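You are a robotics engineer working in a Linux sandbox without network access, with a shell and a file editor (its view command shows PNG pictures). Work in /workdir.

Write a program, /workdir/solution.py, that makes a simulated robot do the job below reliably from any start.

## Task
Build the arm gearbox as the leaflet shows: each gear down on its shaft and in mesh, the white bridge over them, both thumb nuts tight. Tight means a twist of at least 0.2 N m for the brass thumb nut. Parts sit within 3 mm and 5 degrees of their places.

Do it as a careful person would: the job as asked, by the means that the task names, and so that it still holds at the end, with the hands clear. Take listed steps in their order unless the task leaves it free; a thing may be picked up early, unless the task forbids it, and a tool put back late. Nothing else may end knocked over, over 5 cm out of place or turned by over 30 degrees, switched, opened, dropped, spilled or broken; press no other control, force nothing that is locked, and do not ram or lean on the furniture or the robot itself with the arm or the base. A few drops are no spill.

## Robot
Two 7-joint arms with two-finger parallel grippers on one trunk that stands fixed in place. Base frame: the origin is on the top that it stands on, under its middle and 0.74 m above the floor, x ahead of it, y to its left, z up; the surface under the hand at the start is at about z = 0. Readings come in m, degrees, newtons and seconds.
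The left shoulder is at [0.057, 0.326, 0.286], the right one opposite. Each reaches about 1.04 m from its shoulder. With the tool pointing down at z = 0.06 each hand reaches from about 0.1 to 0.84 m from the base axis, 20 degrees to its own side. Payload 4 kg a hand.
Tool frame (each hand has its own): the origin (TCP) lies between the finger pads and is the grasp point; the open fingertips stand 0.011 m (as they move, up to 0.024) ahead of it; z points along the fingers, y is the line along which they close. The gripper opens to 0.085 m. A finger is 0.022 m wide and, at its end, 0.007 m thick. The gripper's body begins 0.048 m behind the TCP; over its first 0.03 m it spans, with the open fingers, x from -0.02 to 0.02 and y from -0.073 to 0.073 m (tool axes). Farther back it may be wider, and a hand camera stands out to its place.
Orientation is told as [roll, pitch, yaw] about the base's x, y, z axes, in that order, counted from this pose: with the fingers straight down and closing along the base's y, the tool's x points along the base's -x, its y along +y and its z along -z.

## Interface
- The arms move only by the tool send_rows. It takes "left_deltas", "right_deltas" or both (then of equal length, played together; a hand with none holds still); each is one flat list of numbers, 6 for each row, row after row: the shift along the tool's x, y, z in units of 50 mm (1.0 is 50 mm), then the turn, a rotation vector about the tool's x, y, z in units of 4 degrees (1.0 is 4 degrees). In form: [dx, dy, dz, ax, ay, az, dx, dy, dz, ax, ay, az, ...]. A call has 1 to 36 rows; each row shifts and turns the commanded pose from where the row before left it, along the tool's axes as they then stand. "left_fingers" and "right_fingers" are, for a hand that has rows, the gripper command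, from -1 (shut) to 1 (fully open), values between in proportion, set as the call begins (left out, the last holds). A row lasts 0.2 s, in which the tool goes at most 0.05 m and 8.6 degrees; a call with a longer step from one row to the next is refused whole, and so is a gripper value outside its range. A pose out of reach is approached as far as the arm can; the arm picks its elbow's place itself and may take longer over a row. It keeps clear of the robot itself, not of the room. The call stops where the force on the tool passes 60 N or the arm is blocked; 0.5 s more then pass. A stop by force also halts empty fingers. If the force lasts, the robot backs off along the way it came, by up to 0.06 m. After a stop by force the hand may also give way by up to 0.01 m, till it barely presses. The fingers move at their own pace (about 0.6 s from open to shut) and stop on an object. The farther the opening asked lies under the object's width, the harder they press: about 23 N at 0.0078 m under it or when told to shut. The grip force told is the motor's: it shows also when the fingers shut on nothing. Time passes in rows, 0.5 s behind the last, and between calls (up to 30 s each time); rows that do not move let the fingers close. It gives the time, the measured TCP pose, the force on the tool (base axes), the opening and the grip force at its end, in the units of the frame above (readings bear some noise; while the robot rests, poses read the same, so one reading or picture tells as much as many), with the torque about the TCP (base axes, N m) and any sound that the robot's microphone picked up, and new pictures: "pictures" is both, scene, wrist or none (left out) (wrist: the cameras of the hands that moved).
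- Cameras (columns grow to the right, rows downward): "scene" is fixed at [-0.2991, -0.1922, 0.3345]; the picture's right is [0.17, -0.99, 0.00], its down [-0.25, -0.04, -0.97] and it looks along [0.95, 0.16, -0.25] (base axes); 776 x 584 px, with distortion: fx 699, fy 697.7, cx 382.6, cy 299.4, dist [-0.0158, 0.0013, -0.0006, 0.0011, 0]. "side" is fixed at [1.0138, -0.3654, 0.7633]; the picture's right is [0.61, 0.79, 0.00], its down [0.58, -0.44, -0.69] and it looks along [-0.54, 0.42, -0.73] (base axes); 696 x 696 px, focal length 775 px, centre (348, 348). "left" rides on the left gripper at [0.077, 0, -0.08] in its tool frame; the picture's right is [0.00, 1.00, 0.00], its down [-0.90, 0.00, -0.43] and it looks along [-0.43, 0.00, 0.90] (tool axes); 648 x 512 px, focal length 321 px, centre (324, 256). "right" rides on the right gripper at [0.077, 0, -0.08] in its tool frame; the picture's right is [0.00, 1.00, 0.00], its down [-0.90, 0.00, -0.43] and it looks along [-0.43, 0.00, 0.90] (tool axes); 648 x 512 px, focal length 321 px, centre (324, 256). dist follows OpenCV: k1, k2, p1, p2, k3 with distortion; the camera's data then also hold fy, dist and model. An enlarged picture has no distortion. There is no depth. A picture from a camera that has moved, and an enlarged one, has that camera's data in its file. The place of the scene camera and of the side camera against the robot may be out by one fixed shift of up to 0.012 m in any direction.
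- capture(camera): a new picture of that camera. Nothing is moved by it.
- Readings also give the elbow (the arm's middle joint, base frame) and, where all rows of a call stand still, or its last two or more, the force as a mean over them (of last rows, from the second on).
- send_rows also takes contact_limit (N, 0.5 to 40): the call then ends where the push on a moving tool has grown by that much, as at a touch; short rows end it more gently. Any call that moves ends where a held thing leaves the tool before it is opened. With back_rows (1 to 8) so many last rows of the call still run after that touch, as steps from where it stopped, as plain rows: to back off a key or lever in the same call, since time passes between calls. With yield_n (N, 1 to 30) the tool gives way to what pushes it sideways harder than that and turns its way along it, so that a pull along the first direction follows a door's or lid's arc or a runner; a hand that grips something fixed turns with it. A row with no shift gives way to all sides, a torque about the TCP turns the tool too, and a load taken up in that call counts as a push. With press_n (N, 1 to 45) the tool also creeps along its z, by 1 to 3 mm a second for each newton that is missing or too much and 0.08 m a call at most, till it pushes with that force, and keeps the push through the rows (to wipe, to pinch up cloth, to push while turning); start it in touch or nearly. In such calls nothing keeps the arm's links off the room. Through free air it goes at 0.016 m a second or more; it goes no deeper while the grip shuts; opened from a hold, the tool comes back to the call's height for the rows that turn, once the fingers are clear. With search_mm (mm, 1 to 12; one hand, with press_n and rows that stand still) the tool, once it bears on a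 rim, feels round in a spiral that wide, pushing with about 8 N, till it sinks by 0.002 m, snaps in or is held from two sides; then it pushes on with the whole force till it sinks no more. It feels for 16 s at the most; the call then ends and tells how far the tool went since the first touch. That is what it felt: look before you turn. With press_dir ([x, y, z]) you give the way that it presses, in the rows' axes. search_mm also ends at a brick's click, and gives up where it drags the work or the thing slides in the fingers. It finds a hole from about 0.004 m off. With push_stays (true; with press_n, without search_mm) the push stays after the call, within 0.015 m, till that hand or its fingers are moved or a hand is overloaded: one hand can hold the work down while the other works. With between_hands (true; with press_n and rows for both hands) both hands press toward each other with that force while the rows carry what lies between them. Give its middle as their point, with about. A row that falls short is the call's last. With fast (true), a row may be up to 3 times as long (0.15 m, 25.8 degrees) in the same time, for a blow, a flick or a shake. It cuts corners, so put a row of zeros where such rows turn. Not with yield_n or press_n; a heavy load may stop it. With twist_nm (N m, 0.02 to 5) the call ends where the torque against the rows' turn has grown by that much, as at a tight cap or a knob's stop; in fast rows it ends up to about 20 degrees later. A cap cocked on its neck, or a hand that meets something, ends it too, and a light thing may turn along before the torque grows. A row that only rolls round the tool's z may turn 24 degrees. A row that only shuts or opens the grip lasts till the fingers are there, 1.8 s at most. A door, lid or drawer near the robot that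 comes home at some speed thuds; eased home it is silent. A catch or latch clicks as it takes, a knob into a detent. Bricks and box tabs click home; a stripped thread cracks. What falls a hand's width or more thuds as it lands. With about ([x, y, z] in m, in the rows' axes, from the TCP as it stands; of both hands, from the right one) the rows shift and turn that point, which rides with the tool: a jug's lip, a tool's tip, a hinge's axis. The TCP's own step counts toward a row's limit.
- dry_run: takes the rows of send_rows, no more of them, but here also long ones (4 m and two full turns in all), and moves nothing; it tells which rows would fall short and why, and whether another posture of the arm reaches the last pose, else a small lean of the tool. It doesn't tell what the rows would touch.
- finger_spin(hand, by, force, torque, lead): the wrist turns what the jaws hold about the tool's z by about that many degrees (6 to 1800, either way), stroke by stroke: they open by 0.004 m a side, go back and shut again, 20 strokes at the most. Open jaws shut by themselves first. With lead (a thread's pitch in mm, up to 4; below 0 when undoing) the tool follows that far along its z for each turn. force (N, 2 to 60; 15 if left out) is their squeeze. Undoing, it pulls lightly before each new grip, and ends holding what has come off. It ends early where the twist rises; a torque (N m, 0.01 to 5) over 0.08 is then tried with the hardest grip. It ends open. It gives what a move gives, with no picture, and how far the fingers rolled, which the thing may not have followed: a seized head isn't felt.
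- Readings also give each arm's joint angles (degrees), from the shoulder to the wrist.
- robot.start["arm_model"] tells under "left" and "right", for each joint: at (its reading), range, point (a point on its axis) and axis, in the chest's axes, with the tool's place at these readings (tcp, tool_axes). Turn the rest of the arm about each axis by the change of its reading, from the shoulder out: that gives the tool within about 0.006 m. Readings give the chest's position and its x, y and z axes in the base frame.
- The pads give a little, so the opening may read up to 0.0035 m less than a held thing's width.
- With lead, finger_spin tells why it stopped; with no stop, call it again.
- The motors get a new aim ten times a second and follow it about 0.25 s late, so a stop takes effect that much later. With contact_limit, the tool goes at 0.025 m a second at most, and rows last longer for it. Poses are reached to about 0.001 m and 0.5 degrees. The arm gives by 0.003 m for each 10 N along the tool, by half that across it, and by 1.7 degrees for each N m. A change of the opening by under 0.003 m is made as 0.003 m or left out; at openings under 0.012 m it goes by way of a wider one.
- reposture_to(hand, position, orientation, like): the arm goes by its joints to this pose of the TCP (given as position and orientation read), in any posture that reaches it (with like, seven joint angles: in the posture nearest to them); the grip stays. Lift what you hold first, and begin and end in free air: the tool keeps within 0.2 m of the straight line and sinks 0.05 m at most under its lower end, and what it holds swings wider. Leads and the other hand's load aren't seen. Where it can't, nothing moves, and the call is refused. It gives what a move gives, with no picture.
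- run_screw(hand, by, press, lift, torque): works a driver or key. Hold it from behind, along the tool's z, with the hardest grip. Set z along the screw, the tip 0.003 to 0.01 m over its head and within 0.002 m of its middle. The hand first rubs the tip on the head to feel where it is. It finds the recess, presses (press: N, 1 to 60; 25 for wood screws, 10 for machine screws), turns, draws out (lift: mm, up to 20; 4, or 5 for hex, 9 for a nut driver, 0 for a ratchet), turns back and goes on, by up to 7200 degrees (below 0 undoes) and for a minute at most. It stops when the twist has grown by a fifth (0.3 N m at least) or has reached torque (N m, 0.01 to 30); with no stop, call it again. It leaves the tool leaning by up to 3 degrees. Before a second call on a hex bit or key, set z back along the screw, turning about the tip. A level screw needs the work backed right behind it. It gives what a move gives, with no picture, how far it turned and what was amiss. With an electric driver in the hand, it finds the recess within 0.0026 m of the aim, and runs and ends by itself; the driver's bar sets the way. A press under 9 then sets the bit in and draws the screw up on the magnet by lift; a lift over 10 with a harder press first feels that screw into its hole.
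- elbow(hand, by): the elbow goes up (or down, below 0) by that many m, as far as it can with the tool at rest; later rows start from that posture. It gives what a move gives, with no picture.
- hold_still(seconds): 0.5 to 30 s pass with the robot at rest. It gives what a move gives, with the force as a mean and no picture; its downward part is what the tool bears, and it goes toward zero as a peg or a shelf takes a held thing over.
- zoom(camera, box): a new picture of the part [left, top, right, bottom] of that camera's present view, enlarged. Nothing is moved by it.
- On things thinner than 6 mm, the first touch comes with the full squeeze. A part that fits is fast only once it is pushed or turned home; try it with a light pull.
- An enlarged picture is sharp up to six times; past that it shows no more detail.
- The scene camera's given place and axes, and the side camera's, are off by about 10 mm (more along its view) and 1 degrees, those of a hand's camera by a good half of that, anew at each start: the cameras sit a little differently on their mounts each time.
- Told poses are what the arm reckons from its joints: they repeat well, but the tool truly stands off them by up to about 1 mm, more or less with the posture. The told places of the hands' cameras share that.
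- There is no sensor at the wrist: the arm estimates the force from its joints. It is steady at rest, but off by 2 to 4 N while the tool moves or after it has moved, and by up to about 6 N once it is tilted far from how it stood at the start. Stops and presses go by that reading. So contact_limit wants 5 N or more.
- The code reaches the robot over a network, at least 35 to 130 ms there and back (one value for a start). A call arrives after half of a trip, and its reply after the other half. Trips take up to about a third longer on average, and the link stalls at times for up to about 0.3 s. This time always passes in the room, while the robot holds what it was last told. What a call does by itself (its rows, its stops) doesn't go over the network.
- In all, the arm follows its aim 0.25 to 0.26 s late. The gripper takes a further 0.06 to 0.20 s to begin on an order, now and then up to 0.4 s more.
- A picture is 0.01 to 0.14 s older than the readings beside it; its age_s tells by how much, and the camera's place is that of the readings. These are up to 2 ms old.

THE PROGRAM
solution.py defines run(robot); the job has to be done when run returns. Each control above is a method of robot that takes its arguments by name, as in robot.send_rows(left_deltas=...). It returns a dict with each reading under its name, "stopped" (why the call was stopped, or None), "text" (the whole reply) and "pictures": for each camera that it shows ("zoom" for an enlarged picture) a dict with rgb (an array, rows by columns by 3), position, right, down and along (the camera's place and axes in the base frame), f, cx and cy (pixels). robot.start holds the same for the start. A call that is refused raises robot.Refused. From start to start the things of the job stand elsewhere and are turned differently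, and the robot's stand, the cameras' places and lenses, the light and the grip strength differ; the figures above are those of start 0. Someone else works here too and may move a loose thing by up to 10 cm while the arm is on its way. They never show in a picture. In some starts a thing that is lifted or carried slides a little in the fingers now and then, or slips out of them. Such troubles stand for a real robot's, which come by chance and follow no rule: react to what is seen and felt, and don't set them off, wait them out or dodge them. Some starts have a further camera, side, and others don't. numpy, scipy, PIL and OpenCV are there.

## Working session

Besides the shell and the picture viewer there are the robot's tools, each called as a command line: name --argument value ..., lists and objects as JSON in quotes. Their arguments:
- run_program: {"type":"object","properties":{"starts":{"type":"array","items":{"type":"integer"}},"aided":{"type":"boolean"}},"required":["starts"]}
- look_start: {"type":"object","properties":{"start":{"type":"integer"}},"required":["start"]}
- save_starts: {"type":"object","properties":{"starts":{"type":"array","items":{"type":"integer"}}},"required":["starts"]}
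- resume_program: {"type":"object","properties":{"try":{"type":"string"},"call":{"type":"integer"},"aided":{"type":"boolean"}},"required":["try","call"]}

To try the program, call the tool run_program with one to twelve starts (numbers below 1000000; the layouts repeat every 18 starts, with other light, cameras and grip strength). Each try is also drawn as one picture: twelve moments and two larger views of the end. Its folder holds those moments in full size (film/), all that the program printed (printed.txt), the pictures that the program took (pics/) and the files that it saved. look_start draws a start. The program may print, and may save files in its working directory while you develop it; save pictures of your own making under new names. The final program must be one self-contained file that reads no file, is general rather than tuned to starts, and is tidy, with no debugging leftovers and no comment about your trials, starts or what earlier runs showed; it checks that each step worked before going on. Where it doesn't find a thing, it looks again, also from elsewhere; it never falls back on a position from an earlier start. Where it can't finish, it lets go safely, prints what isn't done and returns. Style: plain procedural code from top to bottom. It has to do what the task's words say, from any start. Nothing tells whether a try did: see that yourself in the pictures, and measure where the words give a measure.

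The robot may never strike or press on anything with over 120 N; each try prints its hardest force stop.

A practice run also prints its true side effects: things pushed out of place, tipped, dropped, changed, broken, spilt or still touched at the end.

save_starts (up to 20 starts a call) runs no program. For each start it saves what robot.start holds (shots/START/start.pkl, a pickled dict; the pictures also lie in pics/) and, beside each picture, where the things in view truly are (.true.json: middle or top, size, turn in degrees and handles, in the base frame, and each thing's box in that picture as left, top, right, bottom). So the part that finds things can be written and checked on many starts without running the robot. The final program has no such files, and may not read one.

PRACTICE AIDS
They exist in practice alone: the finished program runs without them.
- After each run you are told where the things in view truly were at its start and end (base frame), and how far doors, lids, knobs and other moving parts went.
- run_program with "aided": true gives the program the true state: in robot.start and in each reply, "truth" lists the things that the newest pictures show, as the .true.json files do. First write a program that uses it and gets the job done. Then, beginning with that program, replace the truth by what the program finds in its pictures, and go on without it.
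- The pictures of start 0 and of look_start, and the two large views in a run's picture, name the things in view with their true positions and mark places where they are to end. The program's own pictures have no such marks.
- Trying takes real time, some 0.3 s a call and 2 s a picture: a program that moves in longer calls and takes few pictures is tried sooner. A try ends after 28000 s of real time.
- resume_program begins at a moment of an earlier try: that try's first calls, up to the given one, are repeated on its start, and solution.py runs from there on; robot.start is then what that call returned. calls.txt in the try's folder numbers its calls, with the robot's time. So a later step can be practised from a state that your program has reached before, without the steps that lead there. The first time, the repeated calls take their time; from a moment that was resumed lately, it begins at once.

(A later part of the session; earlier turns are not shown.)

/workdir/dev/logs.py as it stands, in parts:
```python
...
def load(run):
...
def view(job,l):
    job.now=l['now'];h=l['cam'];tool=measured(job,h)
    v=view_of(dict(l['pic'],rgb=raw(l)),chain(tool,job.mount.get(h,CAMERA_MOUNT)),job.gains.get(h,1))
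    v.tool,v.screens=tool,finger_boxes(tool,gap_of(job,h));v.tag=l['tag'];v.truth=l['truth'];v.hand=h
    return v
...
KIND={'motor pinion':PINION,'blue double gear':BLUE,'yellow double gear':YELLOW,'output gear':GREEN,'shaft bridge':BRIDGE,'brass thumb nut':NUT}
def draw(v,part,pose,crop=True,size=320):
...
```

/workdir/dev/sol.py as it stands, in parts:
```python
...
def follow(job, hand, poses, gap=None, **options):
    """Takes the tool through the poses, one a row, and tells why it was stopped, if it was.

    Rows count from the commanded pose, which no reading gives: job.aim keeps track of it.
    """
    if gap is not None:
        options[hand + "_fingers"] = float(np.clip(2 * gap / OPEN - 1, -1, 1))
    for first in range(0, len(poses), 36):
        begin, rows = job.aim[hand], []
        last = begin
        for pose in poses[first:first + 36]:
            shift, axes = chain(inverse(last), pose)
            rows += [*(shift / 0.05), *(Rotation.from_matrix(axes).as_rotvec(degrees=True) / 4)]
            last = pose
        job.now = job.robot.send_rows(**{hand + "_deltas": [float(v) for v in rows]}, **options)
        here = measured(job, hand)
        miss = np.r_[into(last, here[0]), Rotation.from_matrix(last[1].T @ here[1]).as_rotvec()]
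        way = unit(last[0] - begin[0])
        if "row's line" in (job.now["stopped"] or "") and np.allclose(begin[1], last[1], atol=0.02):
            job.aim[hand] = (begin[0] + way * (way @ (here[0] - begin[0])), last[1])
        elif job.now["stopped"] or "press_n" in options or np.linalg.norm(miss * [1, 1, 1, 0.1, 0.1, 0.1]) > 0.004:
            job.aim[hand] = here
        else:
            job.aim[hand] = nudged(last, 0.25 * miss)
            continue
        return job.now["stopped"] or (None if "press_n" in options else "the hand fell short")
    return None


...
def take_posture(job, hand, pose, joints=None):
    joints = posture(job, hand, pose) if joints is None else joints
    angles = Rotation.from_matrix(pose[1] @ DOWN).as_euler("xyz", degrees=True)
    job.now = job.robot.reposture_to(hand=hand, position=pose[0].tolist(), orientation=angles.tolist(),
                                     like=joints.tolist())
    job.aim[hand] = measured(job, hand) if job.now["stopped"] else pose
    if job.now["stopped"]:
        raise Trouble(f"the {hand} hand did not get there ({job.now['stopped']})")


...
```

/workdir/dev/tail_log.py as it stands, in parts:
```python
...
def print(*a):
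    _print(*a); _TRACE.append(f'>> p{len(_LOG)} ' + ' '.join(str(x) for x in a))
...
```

run_program --starts '[2,0,12,1]' --aided true

```text
start 2: the program crashed; ended at 312 s after 192 calls; force stops 0; side effects: gb bridge is still touched; picture: runs/013_start2/film.png
truly, at the start (base frame, m): motor pinion middle [0.269, -0.257, 0.019], turned 124.0 degrees; blue double gear middle [0.259, 0.215, 0.019], turned 85.0 degrees; yellow double gear middle [0.415, -0.048, 0.019], turned -178.0 degrees; output gear middle [0.385, 0.239, 0.019], turned 135.0 degrees; shaft bridge middle [0.42, -0.305, 0.025], turned -90.0 degrees; brass thumb nut middle [0.472, -0.015, 0.017], turned -179.0 degrees; brass thumb nut middle [0.478, 0.167, 0.017], turned -92.0 degrees; gearbox leaflet middle [0.65, -0.068, 0.133], turned -92.0 degrees; gearbox frame middle [0.32, -0.08, 0.065], turned -90.0 degrees; gearbox board middle [0.35, -0.08, 0.01], turned -90.0 degrees
truly, at the end (base frame, m): motor pinion middle [0.32, -0.028, 0.074], turned 20.0 degrees; blue double gear middle [0.32, -0.063, 0.074], turned -49.0 degrees; yellow double gear middle [0.32, -0.097, 0.084], turned 166.0 degrees; output gear middle [0.32, -0.132, 0.093], turned 56.0 degrees; shaft bridge middle [0.32, -0.08, 0.164], turned -90.0 degrees; brass thumb nut middle [0.472, -0.015, 0.017], turned -179.0 degrees; brass thumb nut middle [0.478, 0.167, 0.017], turned -92.0 degrees; gearbox frame middle [0.32, -0.08, 0.065], turned -90.0 degrees; gearbox board middle [0.35, -0.08, 0.01], turned -90.0 degrees; gearbox leaflet middle [0.65, -0.068, 0.133], turned -92.0 degrees
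es met
pinion at [ 0.2689 -0.2567  0.0092], tilted 0 (0.97)
pinion before the fingers: off by [ 0.1  0.1 -0. ] mm (0.95)
pinion in the fingers: slid [ 0.2 -0.4 -0. ] mm, turned [ 1.4  0.4 -0.3] (0.93)
pinion lowered: [ 0.1 -0.4 -0.4] mm
pinion inspected: [ 0.2 -0.4 -0.6] mm (0.73)
blue gear at [0.2589 0.2154 0.01  ], tilted 0 (0.96)
blue gear before the fingers: off by [-0.2 -0.4  0.1] mm (0.93)
blue gear in the fingers: slid [ 0.   0.1 -0.4] mm, turned [-0.3 -0.5  0.1] (0.91)
blue gear lowered: [ 0.3 -0.1  6.8] mm
blue gear turned: [ 0.3 -0.2  1.6] mm
blue gear turned: [-0.1  0.3  0.2] mm
blue gear inspected: [-0.5 -0.1 -0.5] mm (0.77)
yellow gear at [ 0.4145 -0.0478  0.0094], tilted 0 (0.95)
yellow gear before the fingers: off by [ 0.1 -0.2 -0.1] mm (0.93)
yellow gear in the fingers: slid [ 0.6  0.1 -0.3] mm, turned [ 0.1 -0.2  0. ] (0.91)
yellow gear lowered: [ 0.5 -0.2  0.1] mm
yellow gear inspected: [-0.1 -0.2 -0.2] mm (0.78)
green gear at [0.3844 0.239  0.0098], tilted 0 (0.96)
green gear before the fingers: off by [0.1 0.1 0.1] mm (0.93)
green gear in the fingers: slid [ 0.4  0.1 -0.7] mm, turned [-0.1 -0.2  0. ] (0.90)
green gear lowered: [0.5 0.3 8.3] mm
green gear turned: [0.3 0.  3.1] mm
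green gear turned: [ 1.1 -0.1  0.3] mm
green gear inspected: [ 0.2  0.1 -0.2] mm (0.83)
bridge at [ 0.4202 -0.3042  0.0197], tilted 0 (0.95)
bridge before the fingers: off by [-0.1 -0.5 -0.3] mm (0.97)
bridge in the fingers: slid [-1.7 -0.1 -4.8] mm, turned [4.  3.6 0.1] (0.29)
Traceback (most recent call last):
  File "solution.py", line 1257, in run
    try: _run(_Spy(robot))
         ~~~~^^^^^^^^^^^^^
  File "solution.py", line 1207, in run
    work(new_job(robot))
    ~~~~^^^^^^^^^^^^^^^^
  File "solution.py", line 1203, in work
    build(job, step)
    ~~~~~^^^^^^^^^^^
  File "solution.py", line 1177, in build
    carry(job, hand, step)
    ~~~~~^^^^^^^^^^^^^^^^^
  File "solution.py", line 1122, in carry
    check_hold(job, hand)
    ~~~~~~~~~~^^^^^^^^^^^
  File "solution.py", line 1247, in g
    try: return f(*a, **k)
                ~^^^^^^^^^
  File "solution.py", line 1046, in check_hold
    raise Trouble(f"the {job.part.name} does not sit in the fingers as it should")
<run_path>.Trouble: the bridge does not sit in the fingers as it should

start 0: the program ran to its end; ended at 822 s after 255 calls; force stops 0; side effects: none; picture: runs/013_start0/film.png
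truly, at the start (base frame, m): motor pinion middle [0.699, -0.119, 0.019], turned 94.0 degrees; blue double gear middle [0.422, -0.127, 0.019], turned -27.0 degrees; yellow double gear middle [0.575, 0.124, 0.019], turned -127.0 degrees; output gear middle [0.186, -0.048, 0.019], turned -31.0 degrees; shaft bridge middle [0.755, 0.07, 0.025], turned 0.0 degrees; brass thumb nut middle [0.406, 0.077, 0.017], turned -105.0 degrees; brass thumb nut middle [0.285, 0.07, 0.017], turned 0.0 degrees; gearbox leaflet middle [0.527, 0.304, 0.133], turned 2.0 degrees; gearbox frame middle [0.53, -0.03, 0.065], turned 0.0 degrees; gearbox board middle [0.53, 0.0, 0.01], turned 0.0 degrees
truly, at the end (base frame, m): motor pinion middle [0.478, -0.029, 0.074], turned -23.0 degrees; blue double gear middle [0.513, -0.029, 0.074], turned -4.0 degrees; yellow double gear middle [0.547, -0.029, 0.084], turned -180.0 degrees; output gear middle [0.581, -0.029, 0.093], turned -90.0 degrees; shaft bridge middle [0.53, -0.029, 0.107], turned 0.0 degrees; brass thumb nut middle [0.438, -0.029, 0.119], turned -173.0 degrees; brass thumb nut middle [0.622, -0.029, 0.119], turned -112.0 degrees; gearbox frame middle [0.53, -0.029, 0.065], turned 0.0 degrees; gearbox board middle [0.53, 0.0, 0.01], turned 0.0 degrees; gearbox leaflet middle [0.527, 0.304, 0.133], turned 2.0 degrees
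by [ 0.2 -0.3 -0. ] mm (0.95)
pinion in the fingers: slid [-0.9 -0.  -0.2] mm, turned [ 0.1  0.7 -0. ] (0.91)
pinion lowered: [ 0.1  0.3 -0.4] mm
pinion inspected: [ 0.   0.2 -0.3] mm (0.80)
blue gear at [ 0.4215 -0.1264  0.0102], tilted 0 (0.96)
blue gear before the fingers: off by [ 0.1 -0.1 -0. ] mm (0.93)
blue gear in the fingers: slid [-0.2  0.   0.2] mm, turned [-0.  -0.2  0. ] (0.91)
blue gear lowered: [0.1 0.1 6.5] mm
blue gear turned: [ 0.2  0.1 -0. ] mm
blue gear inspected: [-0.8  0.  -1.4] mm (0.72)
yellow gear at [0.5744 0.1243 0.0099], tilted 0 (0.96)
yellow gear before the fingers: off by [0. 0. 0.] mm (0.00)
the yellow gear has moved
yellow gear at [0.4807 0.097  0.0093], tilted 0 (0.96)
yellow gear before the fingers: off by [ 0.2 -0.7 -0.8] mm (0.93)
yellow gear in the fingers: slid [ 0.6  0.  -0.3] mm, turned [-0.1 -0.   0. ] (0.91)
yellow gear lowered: [ 0.4 -0.1  7.6] mm
yellow gear turned: [0.2 0.1 4. ] mm
yellow gear turned: [ 0.3  0.3 -0.1] mm
yellow gear inspected: [-0.4  0.2 -0.5] mm (0.70)
green gear at [ 0.1853 -0.0483  0.0102], tilted 1 (0.96)
green gear before the fingers: off by [0.3 0.3 0.6] mm (0.93)
green gear in the fingers: slid [0.  0.  1.3] mm, turned [ 0.1 -0.1 -0. ] (0.90)
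green gear lowered: [ 0.1 -0.1 -0.1] mm
green gear inspected: [-0.2  0.1 -0.4] mm (0.80)
bridge at [0.7545 0.0705 0.0198], tilted 0 (0.95)
bridge before the fingers: off by [ 0.3 -0.2 -0.1] mm (0.96)
bridge in the fingers: slid [-0.2 -0.   0.1] mm, turned [-0.   0.1 -0.3] (0.93)
bridge lowered: [ 0.4  0.3 -0. ] mm
bridge inspected: [ 0.3  0.4 -0.1] mm (0.85)
thumb nut at [0.4053 0.0774 0.01  ], tilted 0 (0.97)
thumb nut before the fingers: off by [ 0.5 -0.3  0. ] mm (0.94)
thumb nut in the fingers: slid [0.3 0.  0.1] mm, turned [ 0.1  0.4 -0. ] (0.91)
thumb nut lowered: [ 0.1 -0.   6.3] mm
thumb nut spun: [-0.9  0.5  3.2] mm None
thumb nut spun: [-0.6  0.3  1.9] mm None
thumb nut spun: [0.2 0.  1.5] mm None
thumb nut spun: [-1.2  0.3  2.4] mm None
thumb nut inspected: [-0.9  0.5 -0.1] mm (0.88)
thumb nut at [0.2844 0.07   0.0094], tilted 0 (0.97)
thumb nut before the fingers: off by [ 0.1 -0.2  0. ] mm (0.95)
thumb nut in the fingers: slid [ 0.9 -0.2 -1.6] mm, turned [ 1.   0.1 -0. ] (0.94)
thumb nut lowered: [ 0.4 -0.3  5.6] mm
thumb nut spun: [-0.6 -0.7  1.6] mm None
thumb nut spun: [-0.3  0.3 -0.6] mm None
thumb nut spun: [ 0.1  1.4 -2.1] mm it turns too hard, or the strokes slip, at about 0.27 N m
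thumb nut inspected: [ 0.1  1.2 -0.3] mm (0.90)

start 12: the program crashed; ended at 463 s after 288 calls; force stops 0; side effects: gb bridge is still touched; picture: runs/013_start12/film.png
truly, at the start (base frame, m): motor pinion middle [0.173, -0.133, 0.01], turned -63.0 degrees; blue double gear middle [0.205, 0.056, 0.019], turned -115.0 degrees; yellow double gear middle [0.438, 0.0, 0.019], turned -4.0 degrees; output gear middle [0.34, 0.248, 0.019], turned 139.0 degrees; shaft bridge middle [0.42, -0.205, 0.025], turned -90.0 degrees; brass thumb nut middle [0.431, 0.12, 0.017], turned 46.0 degrees; brass thumb nut middle [0.481, 0.274, 0.017], turned 33.0 degrees; gearbox frame middle [0.32, 0.02, 0.065], turned -90.0 degrees; gearbox leaflet middle [0.652, 0.069, 0.133], turned -86.0 degrees; gearbox board middle [0.35, 0.02, 0.01], turned -90.0 degrees
truly, at the end (base frame, m): motor pinion middle [0.32, 0.072, 0.074], turned -99.0 degrees; blue double gear middle [0.32, 0.037, 0.074], turned 166.0 degrees; yellow double gear middle [0.32, 0.003, 0.084], turned -14.0 degrees; output gear middle [0.32, -0.031, 0.093], turned 56.0 degrees; shaft bridge middle [0.32, 0.02, 0.165], turned -90.0 degrees; brass thumb nut middle [0.431, 0.12, 0.017], turned 46.0 degrees; brass thumb nut middle [0.481, 0.274, 0.017], turned 33.0 degrees; gearbox frame middle [0.32, 0.02, 0.065], turned -90.0 degrees; gearbox board middle [0.35, 0.02, 0.01], turned -90.0 degrees; gearbox leaflet middle [0.652, 0.069, 0.133], turned -86.0 degrees
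: [-0.3 -0.1 -0.3] mm
pinion inspected: [-0.2 -0.2 -0.2] mm (0.81)
blue gear at [0.205  0.0555 0.0097], tilted 1 (0.96)
blue gear before the fingers: off by [0.  0.3 0. ] mm (0.93)
blue gear in the fingers: slid [ 0.7  0.  -0.1] mm, turned [-0.3 -0.  -0. ] (0.90)
blue gear lowered: [-0.1 -0.1  6.9] mm
blue gear turned: [-0.2 -0.2  2.2] mm
blue gear turned: [-0.4 -0.  -0.2] mm
blue gear inspected: [ 0.1 -0.1 -1.3] mm (0.69)
yellow gear at [ 4.377e-01 -4.000e-04  9.500e-03], tilted 0 (0.96)
yellow gear before the fingers: off by [ -3.8 -22.2   0. ] mm (0.08)
the yellow gear has moved
yellow gear at [ 0.4342 -0.0548  0.0097], tilted 0 (0.96)
yellow gear before the fingers: off by [-0.2  0.3 -0.3] mm (0.93)
yellow gear in the fingers: slid [ 0.3  0.1 -0.2] mm, turned [-0.   0.1 -0. ] (0.91)
yellow gear lowered: [ 0.1 -0.1 -0.2] mm
yellow gear inspected: [-0.1  0.  -0.5] mm (0.70)
green gear at [0.3399 0.248  0.0103], tilted 0 (0.96)
green gear before the fingers: off by [-0.4 -0.1 -0. ] mm (0.93)
green gear in the fingers: slid [-0.1  0.  -0.1] mm, turned [ 0.3 -0.2 -0. ] (0.90)
green gear lowered: [ 0.2 -0.1 24.9] mm
green gear searched: [ 0.1 -0.1  7. ] mm
green gear turned: [ 0.2 -0.2  4.4] mm
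green gear turned: [-0.1 -0.1 -0.1] mm
green gear inspected: [-0.1 -0.1  0.1] mm (0.70)
bridge at [ 0.4194 -0.2053  0.0199], tilted 0 (0.93)
bridge before the fingers: off by [ 0.4 -0.1 -0.6] mm (0.95)
bridge in the fingers: slid [-17.7   1.   -7.4] mm, turned [-0.  10.5  1. ] (0.18)
Traceback (most recent call last):
  File "solution.py", line 1257, in run
    try: _run(_Spy(robot))
         ~~~~^^^^^^^^^^^^^
  File "solution.py", line 1207, in run
    work(new_job(robot))
    ~~~~^^^^^^^^^^^^^^^^
  File "solution.py", line 1203, in work
    build(job, step)
    ~~~~~^^^^^^^^^^^
  File "solution.py", line 1177, in build
    carry(job, hand, step)
    ~~~~~^^^^^^^^^^^^^^^^^
  File "solution.py", line 1122, in carry
    check_hold(job, hand)
    ~~~~~~~~~~^^^^^^^^^^^
  File "solution.py", line 1247, in g
    try: return f(*a, **k)
                ~^^^^^^^^^
  File "solution.py", line 1046, in check_hold
    raise Trouble(f"the {job.part.name} does not sit in the fingers as it should")
<run_path>.Trouble: the bridge does not sit in the fingers as it should

start 1: the program crashed; ended at 308 s after 174 calls; force stops 0; side effects: none; picture: runs/013_start1/film.png
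truly, at the start (base frame, m): motor pinion middle [0.231, -0.25, 0.019], turned 15.0 degrees; blue double gear middle [0.232, 0.415, 0.019], turned 30.0 degrees; yellow double gear middle [0.299, -0.086, 0.019], turned -84.0 degrees; output gear middle [0.344, 0.402, 0.019], turned 41.0 degrees; shaft bridge middle [0.37, -0.155, 0.025], turned -90.0 degrees; brass thumb nut middle [0.422, 0.085, 0.017], turned -142.0 degrees; brass thumb nut middle [0.457, 0.337, 0.012], turned -58.0 degrees; gearbox leaflet middle [0.606, 0.057, 0.133], turned -90.0 degrees; gearbox frame middle [0.27, 0.07, 0.065], turned -90.0 degrees; gearbox board middle [0.3, 0.07, 0.01], turned -90.0 degrees
truly, at the end (base frame, m): motor pinion middle [0.271, 0.12, 0.074], turned -62.0 degrees; blue double gear middle [0.27, 0.086, 0.074], turned -180.0 degrees; yellow double gear middle [0.27, 0.051, 0.084], turned -20.0 degrees; output gear middle [0.27, 0.017, 0.093], turned -76.0 degrees; shaft bridge middle [0.37, -0.155, 0.025], turned -90.0 degrees; brass thumb nut middle [0.422, 0.085, 0.017], turned -142.0 degrees; brass thumb nut middle [0.457, 0.337, 0.012], turned -58.0 degrees; gearbox frame middle [0.27, 0.068, 0.065], turned -90.0 degrees; gearbox board middle [0.3, 0.07, 0.01], turned -90.0 degrees; gearbox leaflet middle [0.606, 0.057, 0.133], turned -90.0 degrees
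ingers: off by [ 0.4  0.5 -0.8] mm (0.95)
pinion in the fingers: slid [-0.5  0.6 -0.1] mm, turned [-2.   0.3  0.4] (0.93)
pinion lowered: [-0.3 -0.  19.7] mm
pinion searched: [2.  0.3 0.1] mm
pinion inspected: [ 1.7 -0.2 -0.2] mm (0.78)
blue gear at [0.231  0.4149 0.0105], tilted 0 (0.96)
blue gear before the fingers: off by [ 0.5 -0.2  0.4] mm (0.93)
blue gear in the fingers: slid [ 0.1  0.1 -0.3] mm, turned [ 0.4  0.1 -0.1] (0.91)
blue gear lowered: [ 0.   0.4 45.4] mm
blue gear searched: [2.6 0.2 7.1] mm
blue gear turned: [2.4 0.2 3.4] mm
blue gear turned: [2.6 0.2 0.2] mm
blue gear inspected: [ 1.4  0.4 -0.1] mm (0.72)
yellow gear at [ 0.2987 -0.0854  0.0107], tilted 0 (0.93)
yellow gear before the fingers: off by [-0.2  0.2 -0. ] mm (0.93)
yellow gear in the fingers: slid [ 0.4  0.1 -0.6] mm, turned [ 0.4 -0.4 -0. ] (0.90)
yellow gear lowered: [-0.2  0.1 35.6] mm
yellow gear searched: [ 2.2 -0.4  0.4] mm
yellow gear inspected: [ 1.7 -0.  -0.2] mm (0.77)
green gear at [0.343  0.4019 0.0112], tilted 0 (0.96)
green gear before the fingers: off by [ 0.2 -0.4  0. ] mm (0.93)
green gear in the fingers: slid [ 0.2  0.1 -0.4] mm, turned [ 0.3 -0.5 -0. ] (0.90)
green gear lowered: [-0.2 -0.3 26.4] mm
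green gear searched: [ 2.4 -0.2  7.9] mm
green gear turned: [2.4 0.2 1.9] mm
green gear turned: [2.3 0.1 0.5] mm
green gear inspected: [ 1.6 -0.1  0.3] mm (0.79)
Traceback (most recent call last):
  File "solution.py", line 1257, in run
    try: _run(_Spy(robot))
         ~~~~^^^^^^^^^^^^^
  File "solution.py", line 1207, in run
    work(new_job(robot))
    ~~~~^^^^^^^^^^^^^^^^
  File "solution.py", line 1203, in work
    build(job, step)
    ~~~~~^^^^^^^^^^^
  File "solution.py", line 1167, in build
    hand, pose = find(job, part, seat_of(job, job.hands[0], step)[0])
                 ~~~~^^^^^^^^^^^^^^^^^^^^^^^^^^^^^^^^^^^^^^^^^^^^^^^^
  File "solution.py", line 1247, in g
    try: return f(*a, **k)
                ~^^^^^^^^^
  File "solution.py", line 910, in find
    hand, tools = viewpoints(job, rough[0] + 0.01 * Z, TRAVEL_Z, 0.07, aside)
                  ~~~~~~~~~~^^^^^^^^^^^^^^^^^^^^^^^^^^^^^^^^^^^^^^^^^^^^^^^^^
  File "solution.py", line 867, in viewpoints
    raise Trouble("no hand can look there")
<run_path>.Trouble: no hand can look there
```

```bash
cd /workdir && cat > dev/tr.py <<'E'
import sys,re
# compact trace viewer: tr.py run from to
L=open(f'/workdir/runs/{sys.argv[1]}/trace.txt').read().split('\n')
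a,b=int(sys.argv[2]),int(sys.argv[3]);n=0
for l in L:
    m=re.match(r'#(\d+)',l)
    if m:n=int(m.group(1))
    if a<=n<=b:
        l=l.replace('send_rows','rows').replace('reposture_to','REP').replace(', ',',').replace("'",'').replace(' {} ',' ')
        if len(sys.argv)<5: l=re.sub(r' q\[[^\]]*\]','',l)
        print(l[:420])
E
python3 dev/tr.py 013_start1 52 80; ls runs/013_start1
```

```text
#52 p12 t=122.2 REP right at [0.2796,-0.304,0.1799] [0.3,-14.1,-154.8] F[-0.1,-0.2,0.0] T[0.06,-0.18,0.11] gap 0.0853 0.0 
#57 p14 t=127.0 REP right at [0.2197,-0.1771,0.1804] [-0.1,-13.7,-154.9] F[1.3,0.5,-1.3] T[0.01,0.06,0.0] gap 0.0853 0.1 
>> p15 pinion at [ 0.2309 -0.2504  0.0104],tilted 0 (0.97)
#60 p15 t=130.9 REP right at [0.2534,-0.2382,0.18] [-0.1,-12.0,-150.5] F[0.7,0.0,-0.2] T[-0.04,0.09,-0.02] gap 0.0853 0.1 
#61 p15 t=132.4 rows right {right_fingers: -0.17647058823529405} at [0.2418,-0.2444,0.0858] [-0.1,-12.2,-150.5] F[1.4,1.2,-0.3] T[-0.15,0.09,0.11] gap 0.0353 0.0 
>> p16 pinion before the fingers: off by [ 0.4  0.5 -0.8] mm (0.95)
#64 p16 t=136.5 rows right {contact_limit: 6.0} at [0.2358,-0.2473,0.0458] [-0.1,-12.1,-150.5] F[0.8,-0.1,1.0] T[0.07,0.05,0.01] gap 0.0353 0.2 
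#65 p16 t=137.9 rows right {right_fingers: -1.0} at [0.2359,-0.2475,0.0461] [-0.1,-12.1,-150.4] F[1.0,-0.2,1.5] T[0.06,0.03,-0.02] gap 0.0145 38.7 
#66 p16 t=139.0 rows right at [0.2348,-0.2479,0.0708] [-0.1,-12.1,-150.4] F[0.3,1.6,-0.6] T[-0.33,-0.05,-0.01] gap 0.0145 38.9 
#67 p16 t=140.4 rows right at [0.254,-0.2375,0.181] [0.0,-12.0,-150.4] F[0.7,1.1,-1.7] T[-0.2,0.17,-0.13] gap 0.0145 38.0 
#68 p16 t=142.1 REP right at [0.2593,-0.1162,0.1801] [-1.3,-10.6,-123.9] F[0.5,-0.6,0.6] T[0.14,-0.17,-0.01] gap 0.0145 38.1 
#69 p16 t=143.7 REP right at [0.265,0.0055,0.1797] [-0.9,-10.7,-104.3] F[2.2,0.8,-0.6] T[-0.03,0.02,0.02] gap 0.0145 38.9 
#70 p16 t=145.7 REP right at [0.2702,0.1268,0.1802] [0.2,-12.1,-90.4] F[0.2,0.3,0.1] T[-0.05,-0.12,-0.05] gap 0.0145 38.7 
#71 p16 t=146.5 rows right at [0.2702,0.1264,0.1621] [0.2,-12.1,-90.5] F[1.9,1.0,-0.4] T[-0.2,0.2,0.01] gap 0.0145 38.7 
>> p17 pinion in the fingers: slid [-0.5  0.6 -0.1] mm,turned [-2.   0.3  0.4] (0.93)
#74 p17 t=149.0 rows right at [0.271,0.1264,0.1263] [-2.2,-12.5,-89.9] F[0.7,1.2,-1.0] T[-0.11,-0.1,0.13] gap 0.0145 38.8 
#75 p17 t=150.8 rows right {contact_limit: 6.0} at [0.2709,0.1273,0.1204] [-2.2,-12.4,-89.9] F[0.5,1.0,-0.8] T[-0.12,0.07,-0.04] gap 0.0145 38.5 ["stopped in row 6 (right hand): the force on the tool changed by as much as was asked; the commanded pose now lies on the rows line,as far along as the tool got"]
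>> p17 pinion lowered: [-0.3 -0.  19.7] mm
#76 p17 t=161.5 rows right {press_n: 8,search_mm: 3} at [0.271,0.1253,0.1007] [-1.8,-13.1,-90.2] F[0.5,0.3,1.2] T[-0.05,0.01,-0.05] gap 0.0141 38.6 [the right tool went since the first touch: [0.0004,-0.0008,-0.0002],stopped in row 2 (right hand): it sank and bears again,or is held from two sides; the commanded pose is now the measured one]
>> p17 pinion searched: [2.  0.3 0.1] mm
#77 p17 t=162.8 rows right {right_fingers: -0.38588235294117657} at [0.2709,0.1255,0.1006] [-1.8,-13.1,-90.2] F[0.3,0.6,0.4] T[-0.03,-0.01,-0.05] gap 0.026 0.1 
#78 p17 t=164.0 rows right at [0.2716,0.1345,0.1394] [-1.8,-13.0,-90.2] F[0.9,0.2,-1.0] T[-0.06,0.04,-0.15] gap 0.026 0.0 
>> p18 pinion inspected: [ 1.7 -0.2 -0.2] mm (0.78)
calls.txt
film
film.png
log.pkl
pics
printed.txt
solution.py
trace.txt
```

```bash
cd /workdir && grep -n "finger_spin" runs/013_start0/trace.txt | cut -c1-520
```

```text
156:#218 p49 t=375.3 finger_spin right {'by': 1200, 'force': 15, 'torque': 0.35, 'lead': 1.0} at [0.4374, -0.0297, 0.1425] [0.8, 0.1, 9.7] F[0.7, -0.2, 0.0] T[0.22, 0.1, 0.06] gap 0.0411 0.0 q[71, 42, 55, 95, -39, 64, -175] ['fingers rolled: 890.0', 'strokes: 6']
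158:#219 p49 t=447.1 finger_spin right {'by': 1200, 'force': 15, 'torque': 0.35, 'lead': 1.0} at [0.4375, -0.0297, 0.1412] [0.3, -0.1, 9.5] F[-0.2, -1.2, 0.0] T[0.23, -0.11, 0.05] gap 0.0408 0.1 q[71, 42, 55, 95, -38, 63, -176] ['fingers rolled: 900.0', 'strokes: 6']
160:#220 p49 t=518.5 finger_spin right {'by': 1200, 'force': 15, 'torque': 0.35, 'lead': 1.0} at [0.4382, -0.0298, 0.1408] [0.0, -0.3, 9.3] F[0.0, -1.4, 2.0] T[0.38, -0.05, -0.08] gap 0.04 0.0 q[72, 43, 56, 95, -39, 64, -175] ['fingers rolled: 720.0', 'strokes: 7']
162:#221 p49 t=593.1 finger_spin right {'by': 1200, 'force': 15, 'torque': 0.35, 'lead': 1.0} at [0.4367, -0.0295, 0.1417] [0.0, -0.5, 9.6] F[-0.6, 0.2, 0.4] T[0.12, -0.22, -0.1] gap 0.0411 0.1 q[72, 42, 57, 95, -39, 64, -175] ['fingers rolled: 721.0', 'strokes: 6']
184:#249 p55 t=694.1 finger_spin right {'by': 1200, 'force': 15, 'torque': 0.35, 'lead': 1.0} at [0.6218, -0.0294, 0.1394] [0.0, 1.1, 39.8] F[0.1, 0.5, 1.4] T[-0.2, 0.08, 0.05] gap 0.0403 0.0 q[39, 56, 30, 52, -24, 78, -156] ['fingers rolled: 860.0', 'strokes: 6']
186:#250 p55 t=766.1 finger_spin right {'by': 1200, 'force': 15, 'torque': 0.35, 'lead': 1.0} at [0.6223, -0.0286, 0.1372] [0.6, 1.1, 39.2] F[0.1, 0.4, 1.3] T[-0.08, -0.04, -0.09] gap 0.0403 0.1 q[39, 56, 29, 52, -24, 78, -156] ['fingers rolled: 900.0', 'strokes: 6']
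188:#251 p55 t=818.2 finger_spin right {'by': 1200, 'force': 15, 'torque': 0.35, 'lead': 1.0} at [0.6212, -0.028, 0.1357] [0.4, -1.0, 142.6] F[0.6, -0.6, 0.8] T[0.08, 0.01, -0.1] gap 0.0393 0.1 q[31, 54, 8, 53, -7, 75, -62] ['fingers rolled: 418.0', 'strokes: 5', 'stopped: it turns too hard, or the strokes slip, at about 0.27 N m']
```

```bash
cd /workdir && cat > solution.py <<'E'
import numpy as np
def show(robot, r, label):
    t = robot.capture(camera="scene").get("truth") or []
    s = ' '.join(f"{x['name'][:9]}:{x.get('turn', x.get('turned'))}" for x in t if 'nut' in x['name'] or 'frame' in x['name'])
    extra = [l[:120] for l in r['text'].split('\n') if not l.startswith(('clock', 'left', 'right', 'chest'))]
    print(label, r['right_orientation'][2], r['right_position'][2], 'Tz', r['right_wrist_torque'][2], 'F', r['right_force'], r['right_finger_gap'], r['right_grip_force'], s, extra or '')
def run(robot):
    print(robot.capture(camera="scene").get("truth")[0])
    r = robot.send_rows(right_deltas=[0]*12); show(robot, r, 'open')
    r = robot.send_rows(right_deltas=[0]*12, right_fingers=-1); show(robot, r, 'shut')
    for i in range(8):
        r = robot.send_rows(right_deltas=[0,0,0,0,0,0.25]*2+[0]*12); show(robot, r, 'turn')
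    r = robot.send_rows(right_deltas=[0]*12, right_fingers=0); show(robot, r, 'open')
E
```

```text
(no output)
```

resume_program --try "013_start0" --call 221 --aided true

```text
start 0: the program ran to its end; ended at 609 s after 23 calls; force stops 0; side effects: none; picture: runs/014_start0/film.png
truly, at the start (base frame, m): motor pinion middle [0.699, -0.119, 0.019], turned 94.0 degrees; blue double gear middle [0.422, -0.127, 0.019], turned -27.0 degrees; yellow double gear middle [0.575, 0.124, 0.019], turned -127.0 degrees; output gear middle [0.186, -0.048, 0.019], turned -31.0 degrees; shaft bridge middle [0.755, 0.07, 0.025], turned 0.0 degrees; brass thumb nut middle [0.406, 0.077, 0.017], turned -105.0 degrees; brass thumb nut middle [0.285, 0.07, 0.017], turned 0.0 degrees; gearbox leaflet middle [0.527, 0.304, 0.133], turned 2.0 degrees; gearbox frame middle [0.53, -0.03, 0.065], turned 0.0 degrees; gearbox board middle [0.53, 0.0, 0.01], turned 0.0 degrees
truly, at the end (base frame, m): motor pinion middle [0.477, -0.029, 0.074], turned -23.0 degrees; blue double gear middle [0.512, -0.03, 0.074], turned -4.0 degrees; yellow double gear middle [0.546, -0.03, 0.084], turned 180.0 degrees; output gear middle [0.581, -0.03, 0.093], turned -91.0 degrees; shaft bridge middle [0.53, -0.03, 0.108], turned 0.0 degrees; brass thumb nut middle [0.437, -0.03, 0.119], turned -174.0 degrees; brass thumb nut middle [0.285, 0.07, 0.017], turned 0.0 degrees; gearbox frame middle [0.529, -0.03, 0.065], turned 0.0 degrees; gearbox board middle [0.53, 0.0, 0.01], turned 0.0 degrees; gearbox leaflet middle [0.527, 0.304, 0.133], turned 2.0 degrees
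{'name': 'motor pinion', 'centre': [0.477, -0.029, 0.074], 'size': [0.023, 0.023, 0.018], 'yaw': -23.0, 'tilt': 0, 'foot_top_z': [0.065, 0.083]}
open 9.6 0.1417 Tz -0.1 F [-0.7, 0.1, 0.2] 0.0411 0.0 brass thu:None brass thu:None gearbox f:None 
shut 9.6 0.1417 Tz -0.09 F [-0.2, 0.1, 0.1] 0.0268 23.0 brass thu:None brass thu:None gearbox f:None 
turn 7.7 0.1417 Tz -0.08 F [0.2, -0.7, 0.5] 0.0268 23.0 brass thu:None brass thu:None gearbox f:None 
turn 5.7 0.1417 Tz 0.04 F [-0.1, 0.5, -0.1] 0.0268 23.2 brass thu:None brass thu:None gearbox f:None 
turn 3.7 0.1417 Tz 0.03 F [-0.6, -0.6, 0.1] 0.0268 22.3 brass thu:None brass thu:None gearbox f:None 
turn 1.3 0.1418 Tz -0.18 F [-0.1, -1.8, 0.3] 0.0268 23.3 brass thu:None brass thu:None gearbox f:None 
turn -0.4 0.1418 Tz 0.02 F [0.2, -1.0, -0.2] 0.0268 22.2 brass thu:None brass thu:None gearbox f:None 
turn -2.8 0.1418 Tz 0.08 F [-2.3, -1.9, 0.9] 0.0268 22.9 brass thu:None brass thu:None gearbox f:None 
turn -4.6 0.1418 Tz 0.1 F [0.9, 0.0, 0.4] 0.0265 22.6 brass thu:None brass thu:None gearbox f:None 
turn -6.6 0.1419 Tz 0.1 F [0.8, -3.4, 0.7] 0.0265 22.7 brass thu:None brass thu:None gearbox f:None 
open -6.6 0.1417 Tz -0.07 F [0.3, -0.2, 0.5] 0.0424 0.1 brass thu:None brass thu:None gearbox f:None
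```

```bash
cd /workdir && cat > solution.py <<'E'
import numpy as np
def yaws(robot):
    t = robot.capture(camera="scene").get("truth") or []
    return ' '.join(f"{x['yaw']}" for x in t if 'nut' in x['name'] or 'frame' in x['name'])
def run(robot):
    robot.send_rows(right_deltas=[0,0,0,0,0,0]*2)
    for stroke in range(4):
        for i in range(6):
            a = robot.send_rows(right_deltas=[0]*12, right_fingers=-1)
            b = robot.send_rows(right_deltas=[0,0,0,0,0,1.25]*5)
            c = robot.send_rows(right_deltas=[0]*12, right_fingers=-0.15)
            print(b['right_orientation'][2], 'Tz', a['right_wrist_torque'][2], b['right_wrist_torque'][2], c['right_wrist_torque'][2], 'd', round(b['right_wrist_torque'][2]-c['right_wrist_torque'][2],2), b['right_finger_gap'], yaws(robot))
        robot.send_rows(right_deltas=[0,0,0,0,0,-3.75]*10)
E
```

```text
(no output)
```

resume_program --try "013_start0" --call 250 --aided true

```text
start 0: the program ran to its end; ended at 882 s after 101 calls; force stops 0; side effects: none; picture: runs/015_start0/film.png
truly, at the start (base frame, m): motor pinion middle [0.699, -0.119, 0.019], turned 94.0 degrees; blue double gear middle [0.422, -0.127, 0.019], turned -27.0 degrees; yellow double gear middle [0.575, 0.124, 0.019], turned -127.0 degrees; output gear middle [0.186, -0.048, 0.019], turned -31.0 degrees; shaft bridge middle [0.755, 0.07, 0.025], turned 0.0 degrees; brass thumb nut middle [0.406, 0.077, 0.017], turned -105.0 degrees; brass thumb nut middle [0.285, 0.07, 0.017], turned 0.0 degrees; gearbox leaflet middle [0.527, 0.304, 0.133], turned 2.0 degrees; gearbox frame middle [0.53, -0.03, 0.065], turned 0.0 degrees; gearbox board middle [0.53, 0.0, 0.01], turned 0.0 degrees
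truly, at the end (base frame, m): motor pinion middle [0.478, -0.029, 0.074], turned -24.0 degrees; blue double gear middle [0.512, -0.029, 0.074], turned -4.0 degrees; yellow double gear middle [0.546, -0.029, 0.084], turned 180.0 degrees; output gear middle [0.581, -0.029, 0.093], turned -91.0 degrees; shaft bridge middle [0.53, -0.029, 0.107], turned 0.0 degrees; brass thumb nut middle [0.437, -0.029, 0.119], turned -174.0 degrees; brass thumb nut middle [0.621, -0.03, 0.119], turned -81.0 degrees; gearbox frame middle [0.529, -0.029, 0.065], turned 0.0 degrees; gearbox board middle [0.53, 0.0, 0.01], turned 0.0 degrees; gearbox leaflet middle [0.527, 0.304, 0.133], turned 2.0 degrees
14.4 Tz -0.08 -0.04 -0.02 d -0.02 0.026 -174.0 -31.0 0.0
1.6 Tz -0.07 -0.14 -0.11 d -0.03 0.026 -174.0 -44.0 0.0
1.4 Tz -0.09 -0.09 -0.06 d -0.03 0.026 -174.0 -44.0 0.0
1.4 Tz -0.01 -0.04 0.08 d -0.12 0.026 -174.0 -44.0 0.0
1.3 Tz 0.11 0.11 0.14 d -0.03 0.026 -174.0 -44.0 0.0
1.2 Tz 0.0 0.03 -0.06 d 0.09 0.026 -174.0 -44.0 0.0
126.1 Tz -0.1 0.09 -0.05 d 0.14 0.026 -174.0 -69.0 -1.0
101.3 Tz 0.02 -0.04 -0.06 d 0.02 0.026 -175.0 -94.0 -1.0
76.0 Tz -0.05 0.04 0.02 d 0.02 0.026 -175.0 -119.0 -1.0
51.1 Tz 0.02 -0.04 -0.04 d 0.0 0.026 -175.0 -144.0 -1.0
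26.0 Tz -0.05 -0.12 -0.03 d -0.09 0.026 -175.0 -169.0 -1.0
1.0 Tz -0.08 -0.16 -0.17 d 0.01 0.026 -174.0 166.0 -1.0
126.0 Tz -0.06 0.09 0.1 d -0.01 0.026 -174.0 141.0 -1.0
101.3 Tz 0.03 0.07 0.01 d 0.06 0.026 -175.0 116.0 -1.0
76.1 Tz 0.08 0.05 0.0 d 0.05 0.026 -175.0 91.0 -1.0
51.3 Tz 0.03 0.03 -0.01 d 0.04 0.026 -175.0 66.0 -1.0
26.1 Tz -0.02 0.02 0.07 d -0.05 0.026 -175.0 41.0 -1.0
1.0 Tz 0.08 -0.08 -0.12 d 0.04 0.026 -174.0 16.0 -1.0
126.1 Tz -0.01 0.0 0.1 d -0.1 0.026 -174.0 -9.0 -1.0
101.1 Tz 0.05 -0.09 -0.18 d 0.09 0.026 -174.0 -34.0 -1.0
76.3 Tz -0.21 0.1 0.01 d 0.09 0.026 -174.0 -59.0 -1.0
51.5 Tz 0.02 0.44 0.12 d 0.32 0.0265 -175.0 -80.0 -1.0
26.2 Tz 0.07 0.09 -0.03 d 0.12 0.0265 -175.0 -82.0 -1.0
1.2 Tz -0.06 -0.06 -0.02 d -0.04 0.0268 -174.0 -81.0 0.0
```

```bash
cd /workdir && cat > solution.py <<'E'
import numpy as np
def yaws(robot):
    t = robot.capture(camera="scene").get("truth") or []
    return ' '.join(f"{x['yaw']}" for x in t if 'nut' in x['name'] or 'frame' in x['name'])
def tz(robot, s=0.5, n=6):
    v = [robot.hold_still(seconds=s)['right_wrist_torque'][2] for _ in range(n)]
    return f'{np.mean(v):.2f}+-{np.std(v):.2f}'
def run(robot):
    robot.send_rows(right_deltas=[0,0,0,0,0,-2.75]*10)
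    print(tz(robot, 0.5, 10), tz(robot, 5, 10))
    for stroke in range(3):
        robot.send_rows(right_deltas=[0]*12, right_fingers=-1)
        robot.send_rows(right_deltas=[0,0,0,0,0,3.45]*10)
        robot.send_rows(right_deltas=[0]*12, right_fingers=-0.15)
        robot.send_rows(right_deltas=[0,0,0,0,0,-3.45]*10)
    robot.send_rows(right_deltas=[0]*12, right_fingers=-1)
    for i in range(16):
        b = robot.send_rows(right_deltas=[0,0,0,0,0,0.375]*2)
        print(b['right_orientation'][2], 'Tz', tz(robot), b['right_finger_gap'], b['right_grip_force'], yaws(robot))
    robot.send_rows(right_deltas=[0]*12, right_fingers=-0.15)
    print('open', tz(robot))
    for f, t in ((15, 0.22), (60, 0.35), (60, 0.35)):
        r = robot.finger_spin(hand='right', by=200, force=f, torque=t, lead=1.0)
        print(r['clock'], r['text'].split('\n')[-3:], yaws(robot))
E
```

```text
(no output)
```

resume_program --try "013_start0" --call 250 --aided true

```text
start 0: the program ran to its end; ended at 1050 s after 175 calls; force stops 0; side effects: none; picture: runs/016_start0/film.png
truly, at the start (base frame, m): motor pinion middle [0.699, -0.119, 0.019], turned 94.0 degrees; blue double gear middle [0.422, -0.127, 0.019], turned -27.0 degrees; yellow double gear middle [0.575, 0.124, 0.019], turned -127.0 degrees; output gear middle [0.186, -0.048, 0.019], turned -31.0 degrees; shaft bridge middle [0.755, 0.07, 0.025], turned 0.0 degrees; brass thumb nut middle [0.406, 0.077, 0.017], turned -105.0 degrees; brass thumb nut middle [0.285, 0.07, 0.017], turned 0.0 degrees; gearbox leaflet middle [0.527, 0.304, 0.133], turned 2.0 degrees; gearbox frame middle [0.53, -0.03, 0.065], turned 0.0 degrees; gearbox board middle [0.53, 0.0, 0.01], turned 0.0 degrees
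truly, at the end (base frame, m): motor pinion middle [0.479, -0.03, 0.074], turned -25.0 degrees; blue double gear middle [0.513, -0.03, 0.074], turned -5.0 degrees; yellow double gear middle [0.548, -0.031, 0.084], turned 179.0 degrees; output gear middle [0.582, -0.032, 0.093], turned -92.0 degrees; shaft bridge middle [0.531, -0.031, 0.107], turned -1.0 degrees; brass thumb nut middle [0.438, -0.029, 0.119], turned -175.0 degrees; brass thumb nut middle [0.622, -0.033, 0.119], turned -134.0 degrees; gearbox frame middle [0.53, -0.031, 0.065], turned -1.0 degrees; gearbox board middle [0.53, 0.0, 0.01], turned 0.0 degrees; gearbox leaflet middle [0.527, 0.304, 0.133], turned 2.0 degrees
0.00+-0.00 0.00+-0.00
146.4 Tz 0.05+-0.01 0.0268 22.7 -174.0 -62.0 0.0
143.3 Tz 0.12+-0.01 0.0268 22.9 -174.0 -62.0 0.0
140.5 Tz 0.17+-0.01 0.0268 22.9 -174.0 -63.0 0.0
137.2 Tz -0.03+-0.01 0.0265 22.9 -174.0 -63.0 0.0
134.4 Tz -0.02+-0.02 0.0265 23.0 -174.0 -63.0 0.0
131.4 Tz -0.04+-0.01 0.026 22.8 -174.0 -65.0 0.0
128.6 Tz -0.05+-0.02 0.026 22.9 -174.0 -67.0 0.0
125.5 Tz -0.05+-0.01 0.026 22.8 -174.0 -70.0 0.0
122.4 Tz -0.11+-0.01 0.026 23.1 -174.0 -72.0 0.0
119.7 Tz 0.09+-0.02 0.026 22.8 -174.0 -74.0 0.0
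116.8 Tz 0.10+-0.03 0.0265 22.5 -174.0 -76.0 0.0
113.7 Tz 0.14+-0.05 0.0265 23.0 -174.0 -79.0 0.0
110.7 Tz 0.09+-0.02 0.0265 22.5 -174.0 -79.0 0.0
107.3 Tz -0.03+-0.01 0.0268 22.8 -174.0 -79.0 0.0
104.5 Tz -0.12+-0.02 0.0268 22.6 -174.0 -79.0 0.0
101.6 Tz 0.09+-0.04 0.0268 23.4 -174.0 -80.0 0.0
open -0.07+-0.00
1004.1 ['fingers rolled: 2.0', 'strokes: 2', 'stopped: the twist at the wrist rose to the torque asked for'] -174.0 -80.0 0.0
1027.5 ['chest axes: [[1.0, 0.0, 0.0], [0.0, 1.0, 0.0], [0.0, 0.0, 1.0]]', 'fingers rolled: 200.0', 'strokes: 2'] -174.0 -118.0 0.0
1050.2 ['chest axes: [[1.0, 0.0, 0.0], [0.0, 1.0, 0.0], [0.0, 0.0, 1.0]]', 'fingers rolled: 200.0', 'strokes: 2'] -175.0 -134.0 -1.0
```

```bash
cd /workdir && cat dev/mont.py && cat > dev/fits.py <<'E'
import sys
from logs import *
# fits.py out crop(0/1) run:index ...
def show(spec,crop):
    run,i=spec.split(':');job,log=load(run);l=log[int(i)];v=view(job,l)
    if 'fits' not in l: return v.rgb.clip(0,255).astype(np.uint8)
    f=max(l['fits'],key=lambda f:f['score']);part={p.name:p for p in KIND.values()}[f['part']]
    print(spec,l['tag'],f['part'],round(f['score'],2))
    return draw(v,part,f['guess'] if 'g' in crop else f['pose'],'1' in crop)
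ims=[show(s,sys.argv[1]) for s in sys.argv[2:]]
n=2 if '0' in sys.argv[1] else 4
ims+=[np.zeros_like(ims[0])]*(-len(ims)%n if len(ims)>n else 0)
ims=[cv2.resize(i,ims[0].shape[1::-1]) for i in ims]
cv2.imwrite('/workdir/pics/f.png',np.vstack([np.hstack(ims[i:i+n]) for i in range(0,len(ims),n)])[...,::-1])
E
grep ">>" runs/013_start2/trace.txt | tail -2; grep ">>" runs/013_start12/trace.txt | tail -1; grep ">>.*bridge" runs/013_start0/trace.txt; cd dev && python3 fits.py 0g 013_start2:-1 013_start12:-1
```

```text
import sys
from PIL import Image
def mont(files,out,cols=2,scale=1.0):
    ims=[Image.open(f).convert('RGB') if isinstance(f,str) else Image.fromarray(f) for f in files]
    w=max(i.size[0] for i in ims);h=max(i.size[1] for i in ims)
    rows=(len(ims)+cols-1)//cols
    M=Image.new('RGB',(w*cols,h*rows))
    for i,im in enumerate(ims): M.paste(im,((i%cols)*w,(i//cols)*h))
    if scale!=1: M=M.resize((int(M.size[0]*scale),int(M.size[1]*scale)),Image.LANCZOS)
    M.save(out)
if __name__=='__main__':
    mont(sys.argv[3:],'/workdir/pics/m.png',int(sys.argv[1]),float(sys.argv[2]))
>> p40 bridge before the fingers: off by [-0.1 -0.5 -0.3] mm (0.97)
>> p41 bridge in the fingers: slid [-1.7 -0.1 -4.8] mm, turned [4.  3.6 0.1] (0.29)
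>> p60 bridge in the fingers: slid [-17.7   1.   -7.4] mm, turned [-0.  10.5  1. ] (0.18)
>> p41 bridge at [0.7545 0.0705 0.0198], tilted 0 (0.95)
>> p42 bridge before the fingers: off by [ 0.3 -0.2 -0.1] mm (0.96)
>> p43 bridge in the fingers: slid [-0.2 -0.   0.1] mm, turned [-0.   0.1 -0.3] (0.93)
>> p43 bridge lowered: [ 0.4  0.3 -0. ] mm
>> p44 bridge inspected: [ 0.3  0.4 -0.1] mm (0.85)
013_start2:-1 check_hold bridge 0.29
013_start12:-1 check_hold bridge 0.18
```

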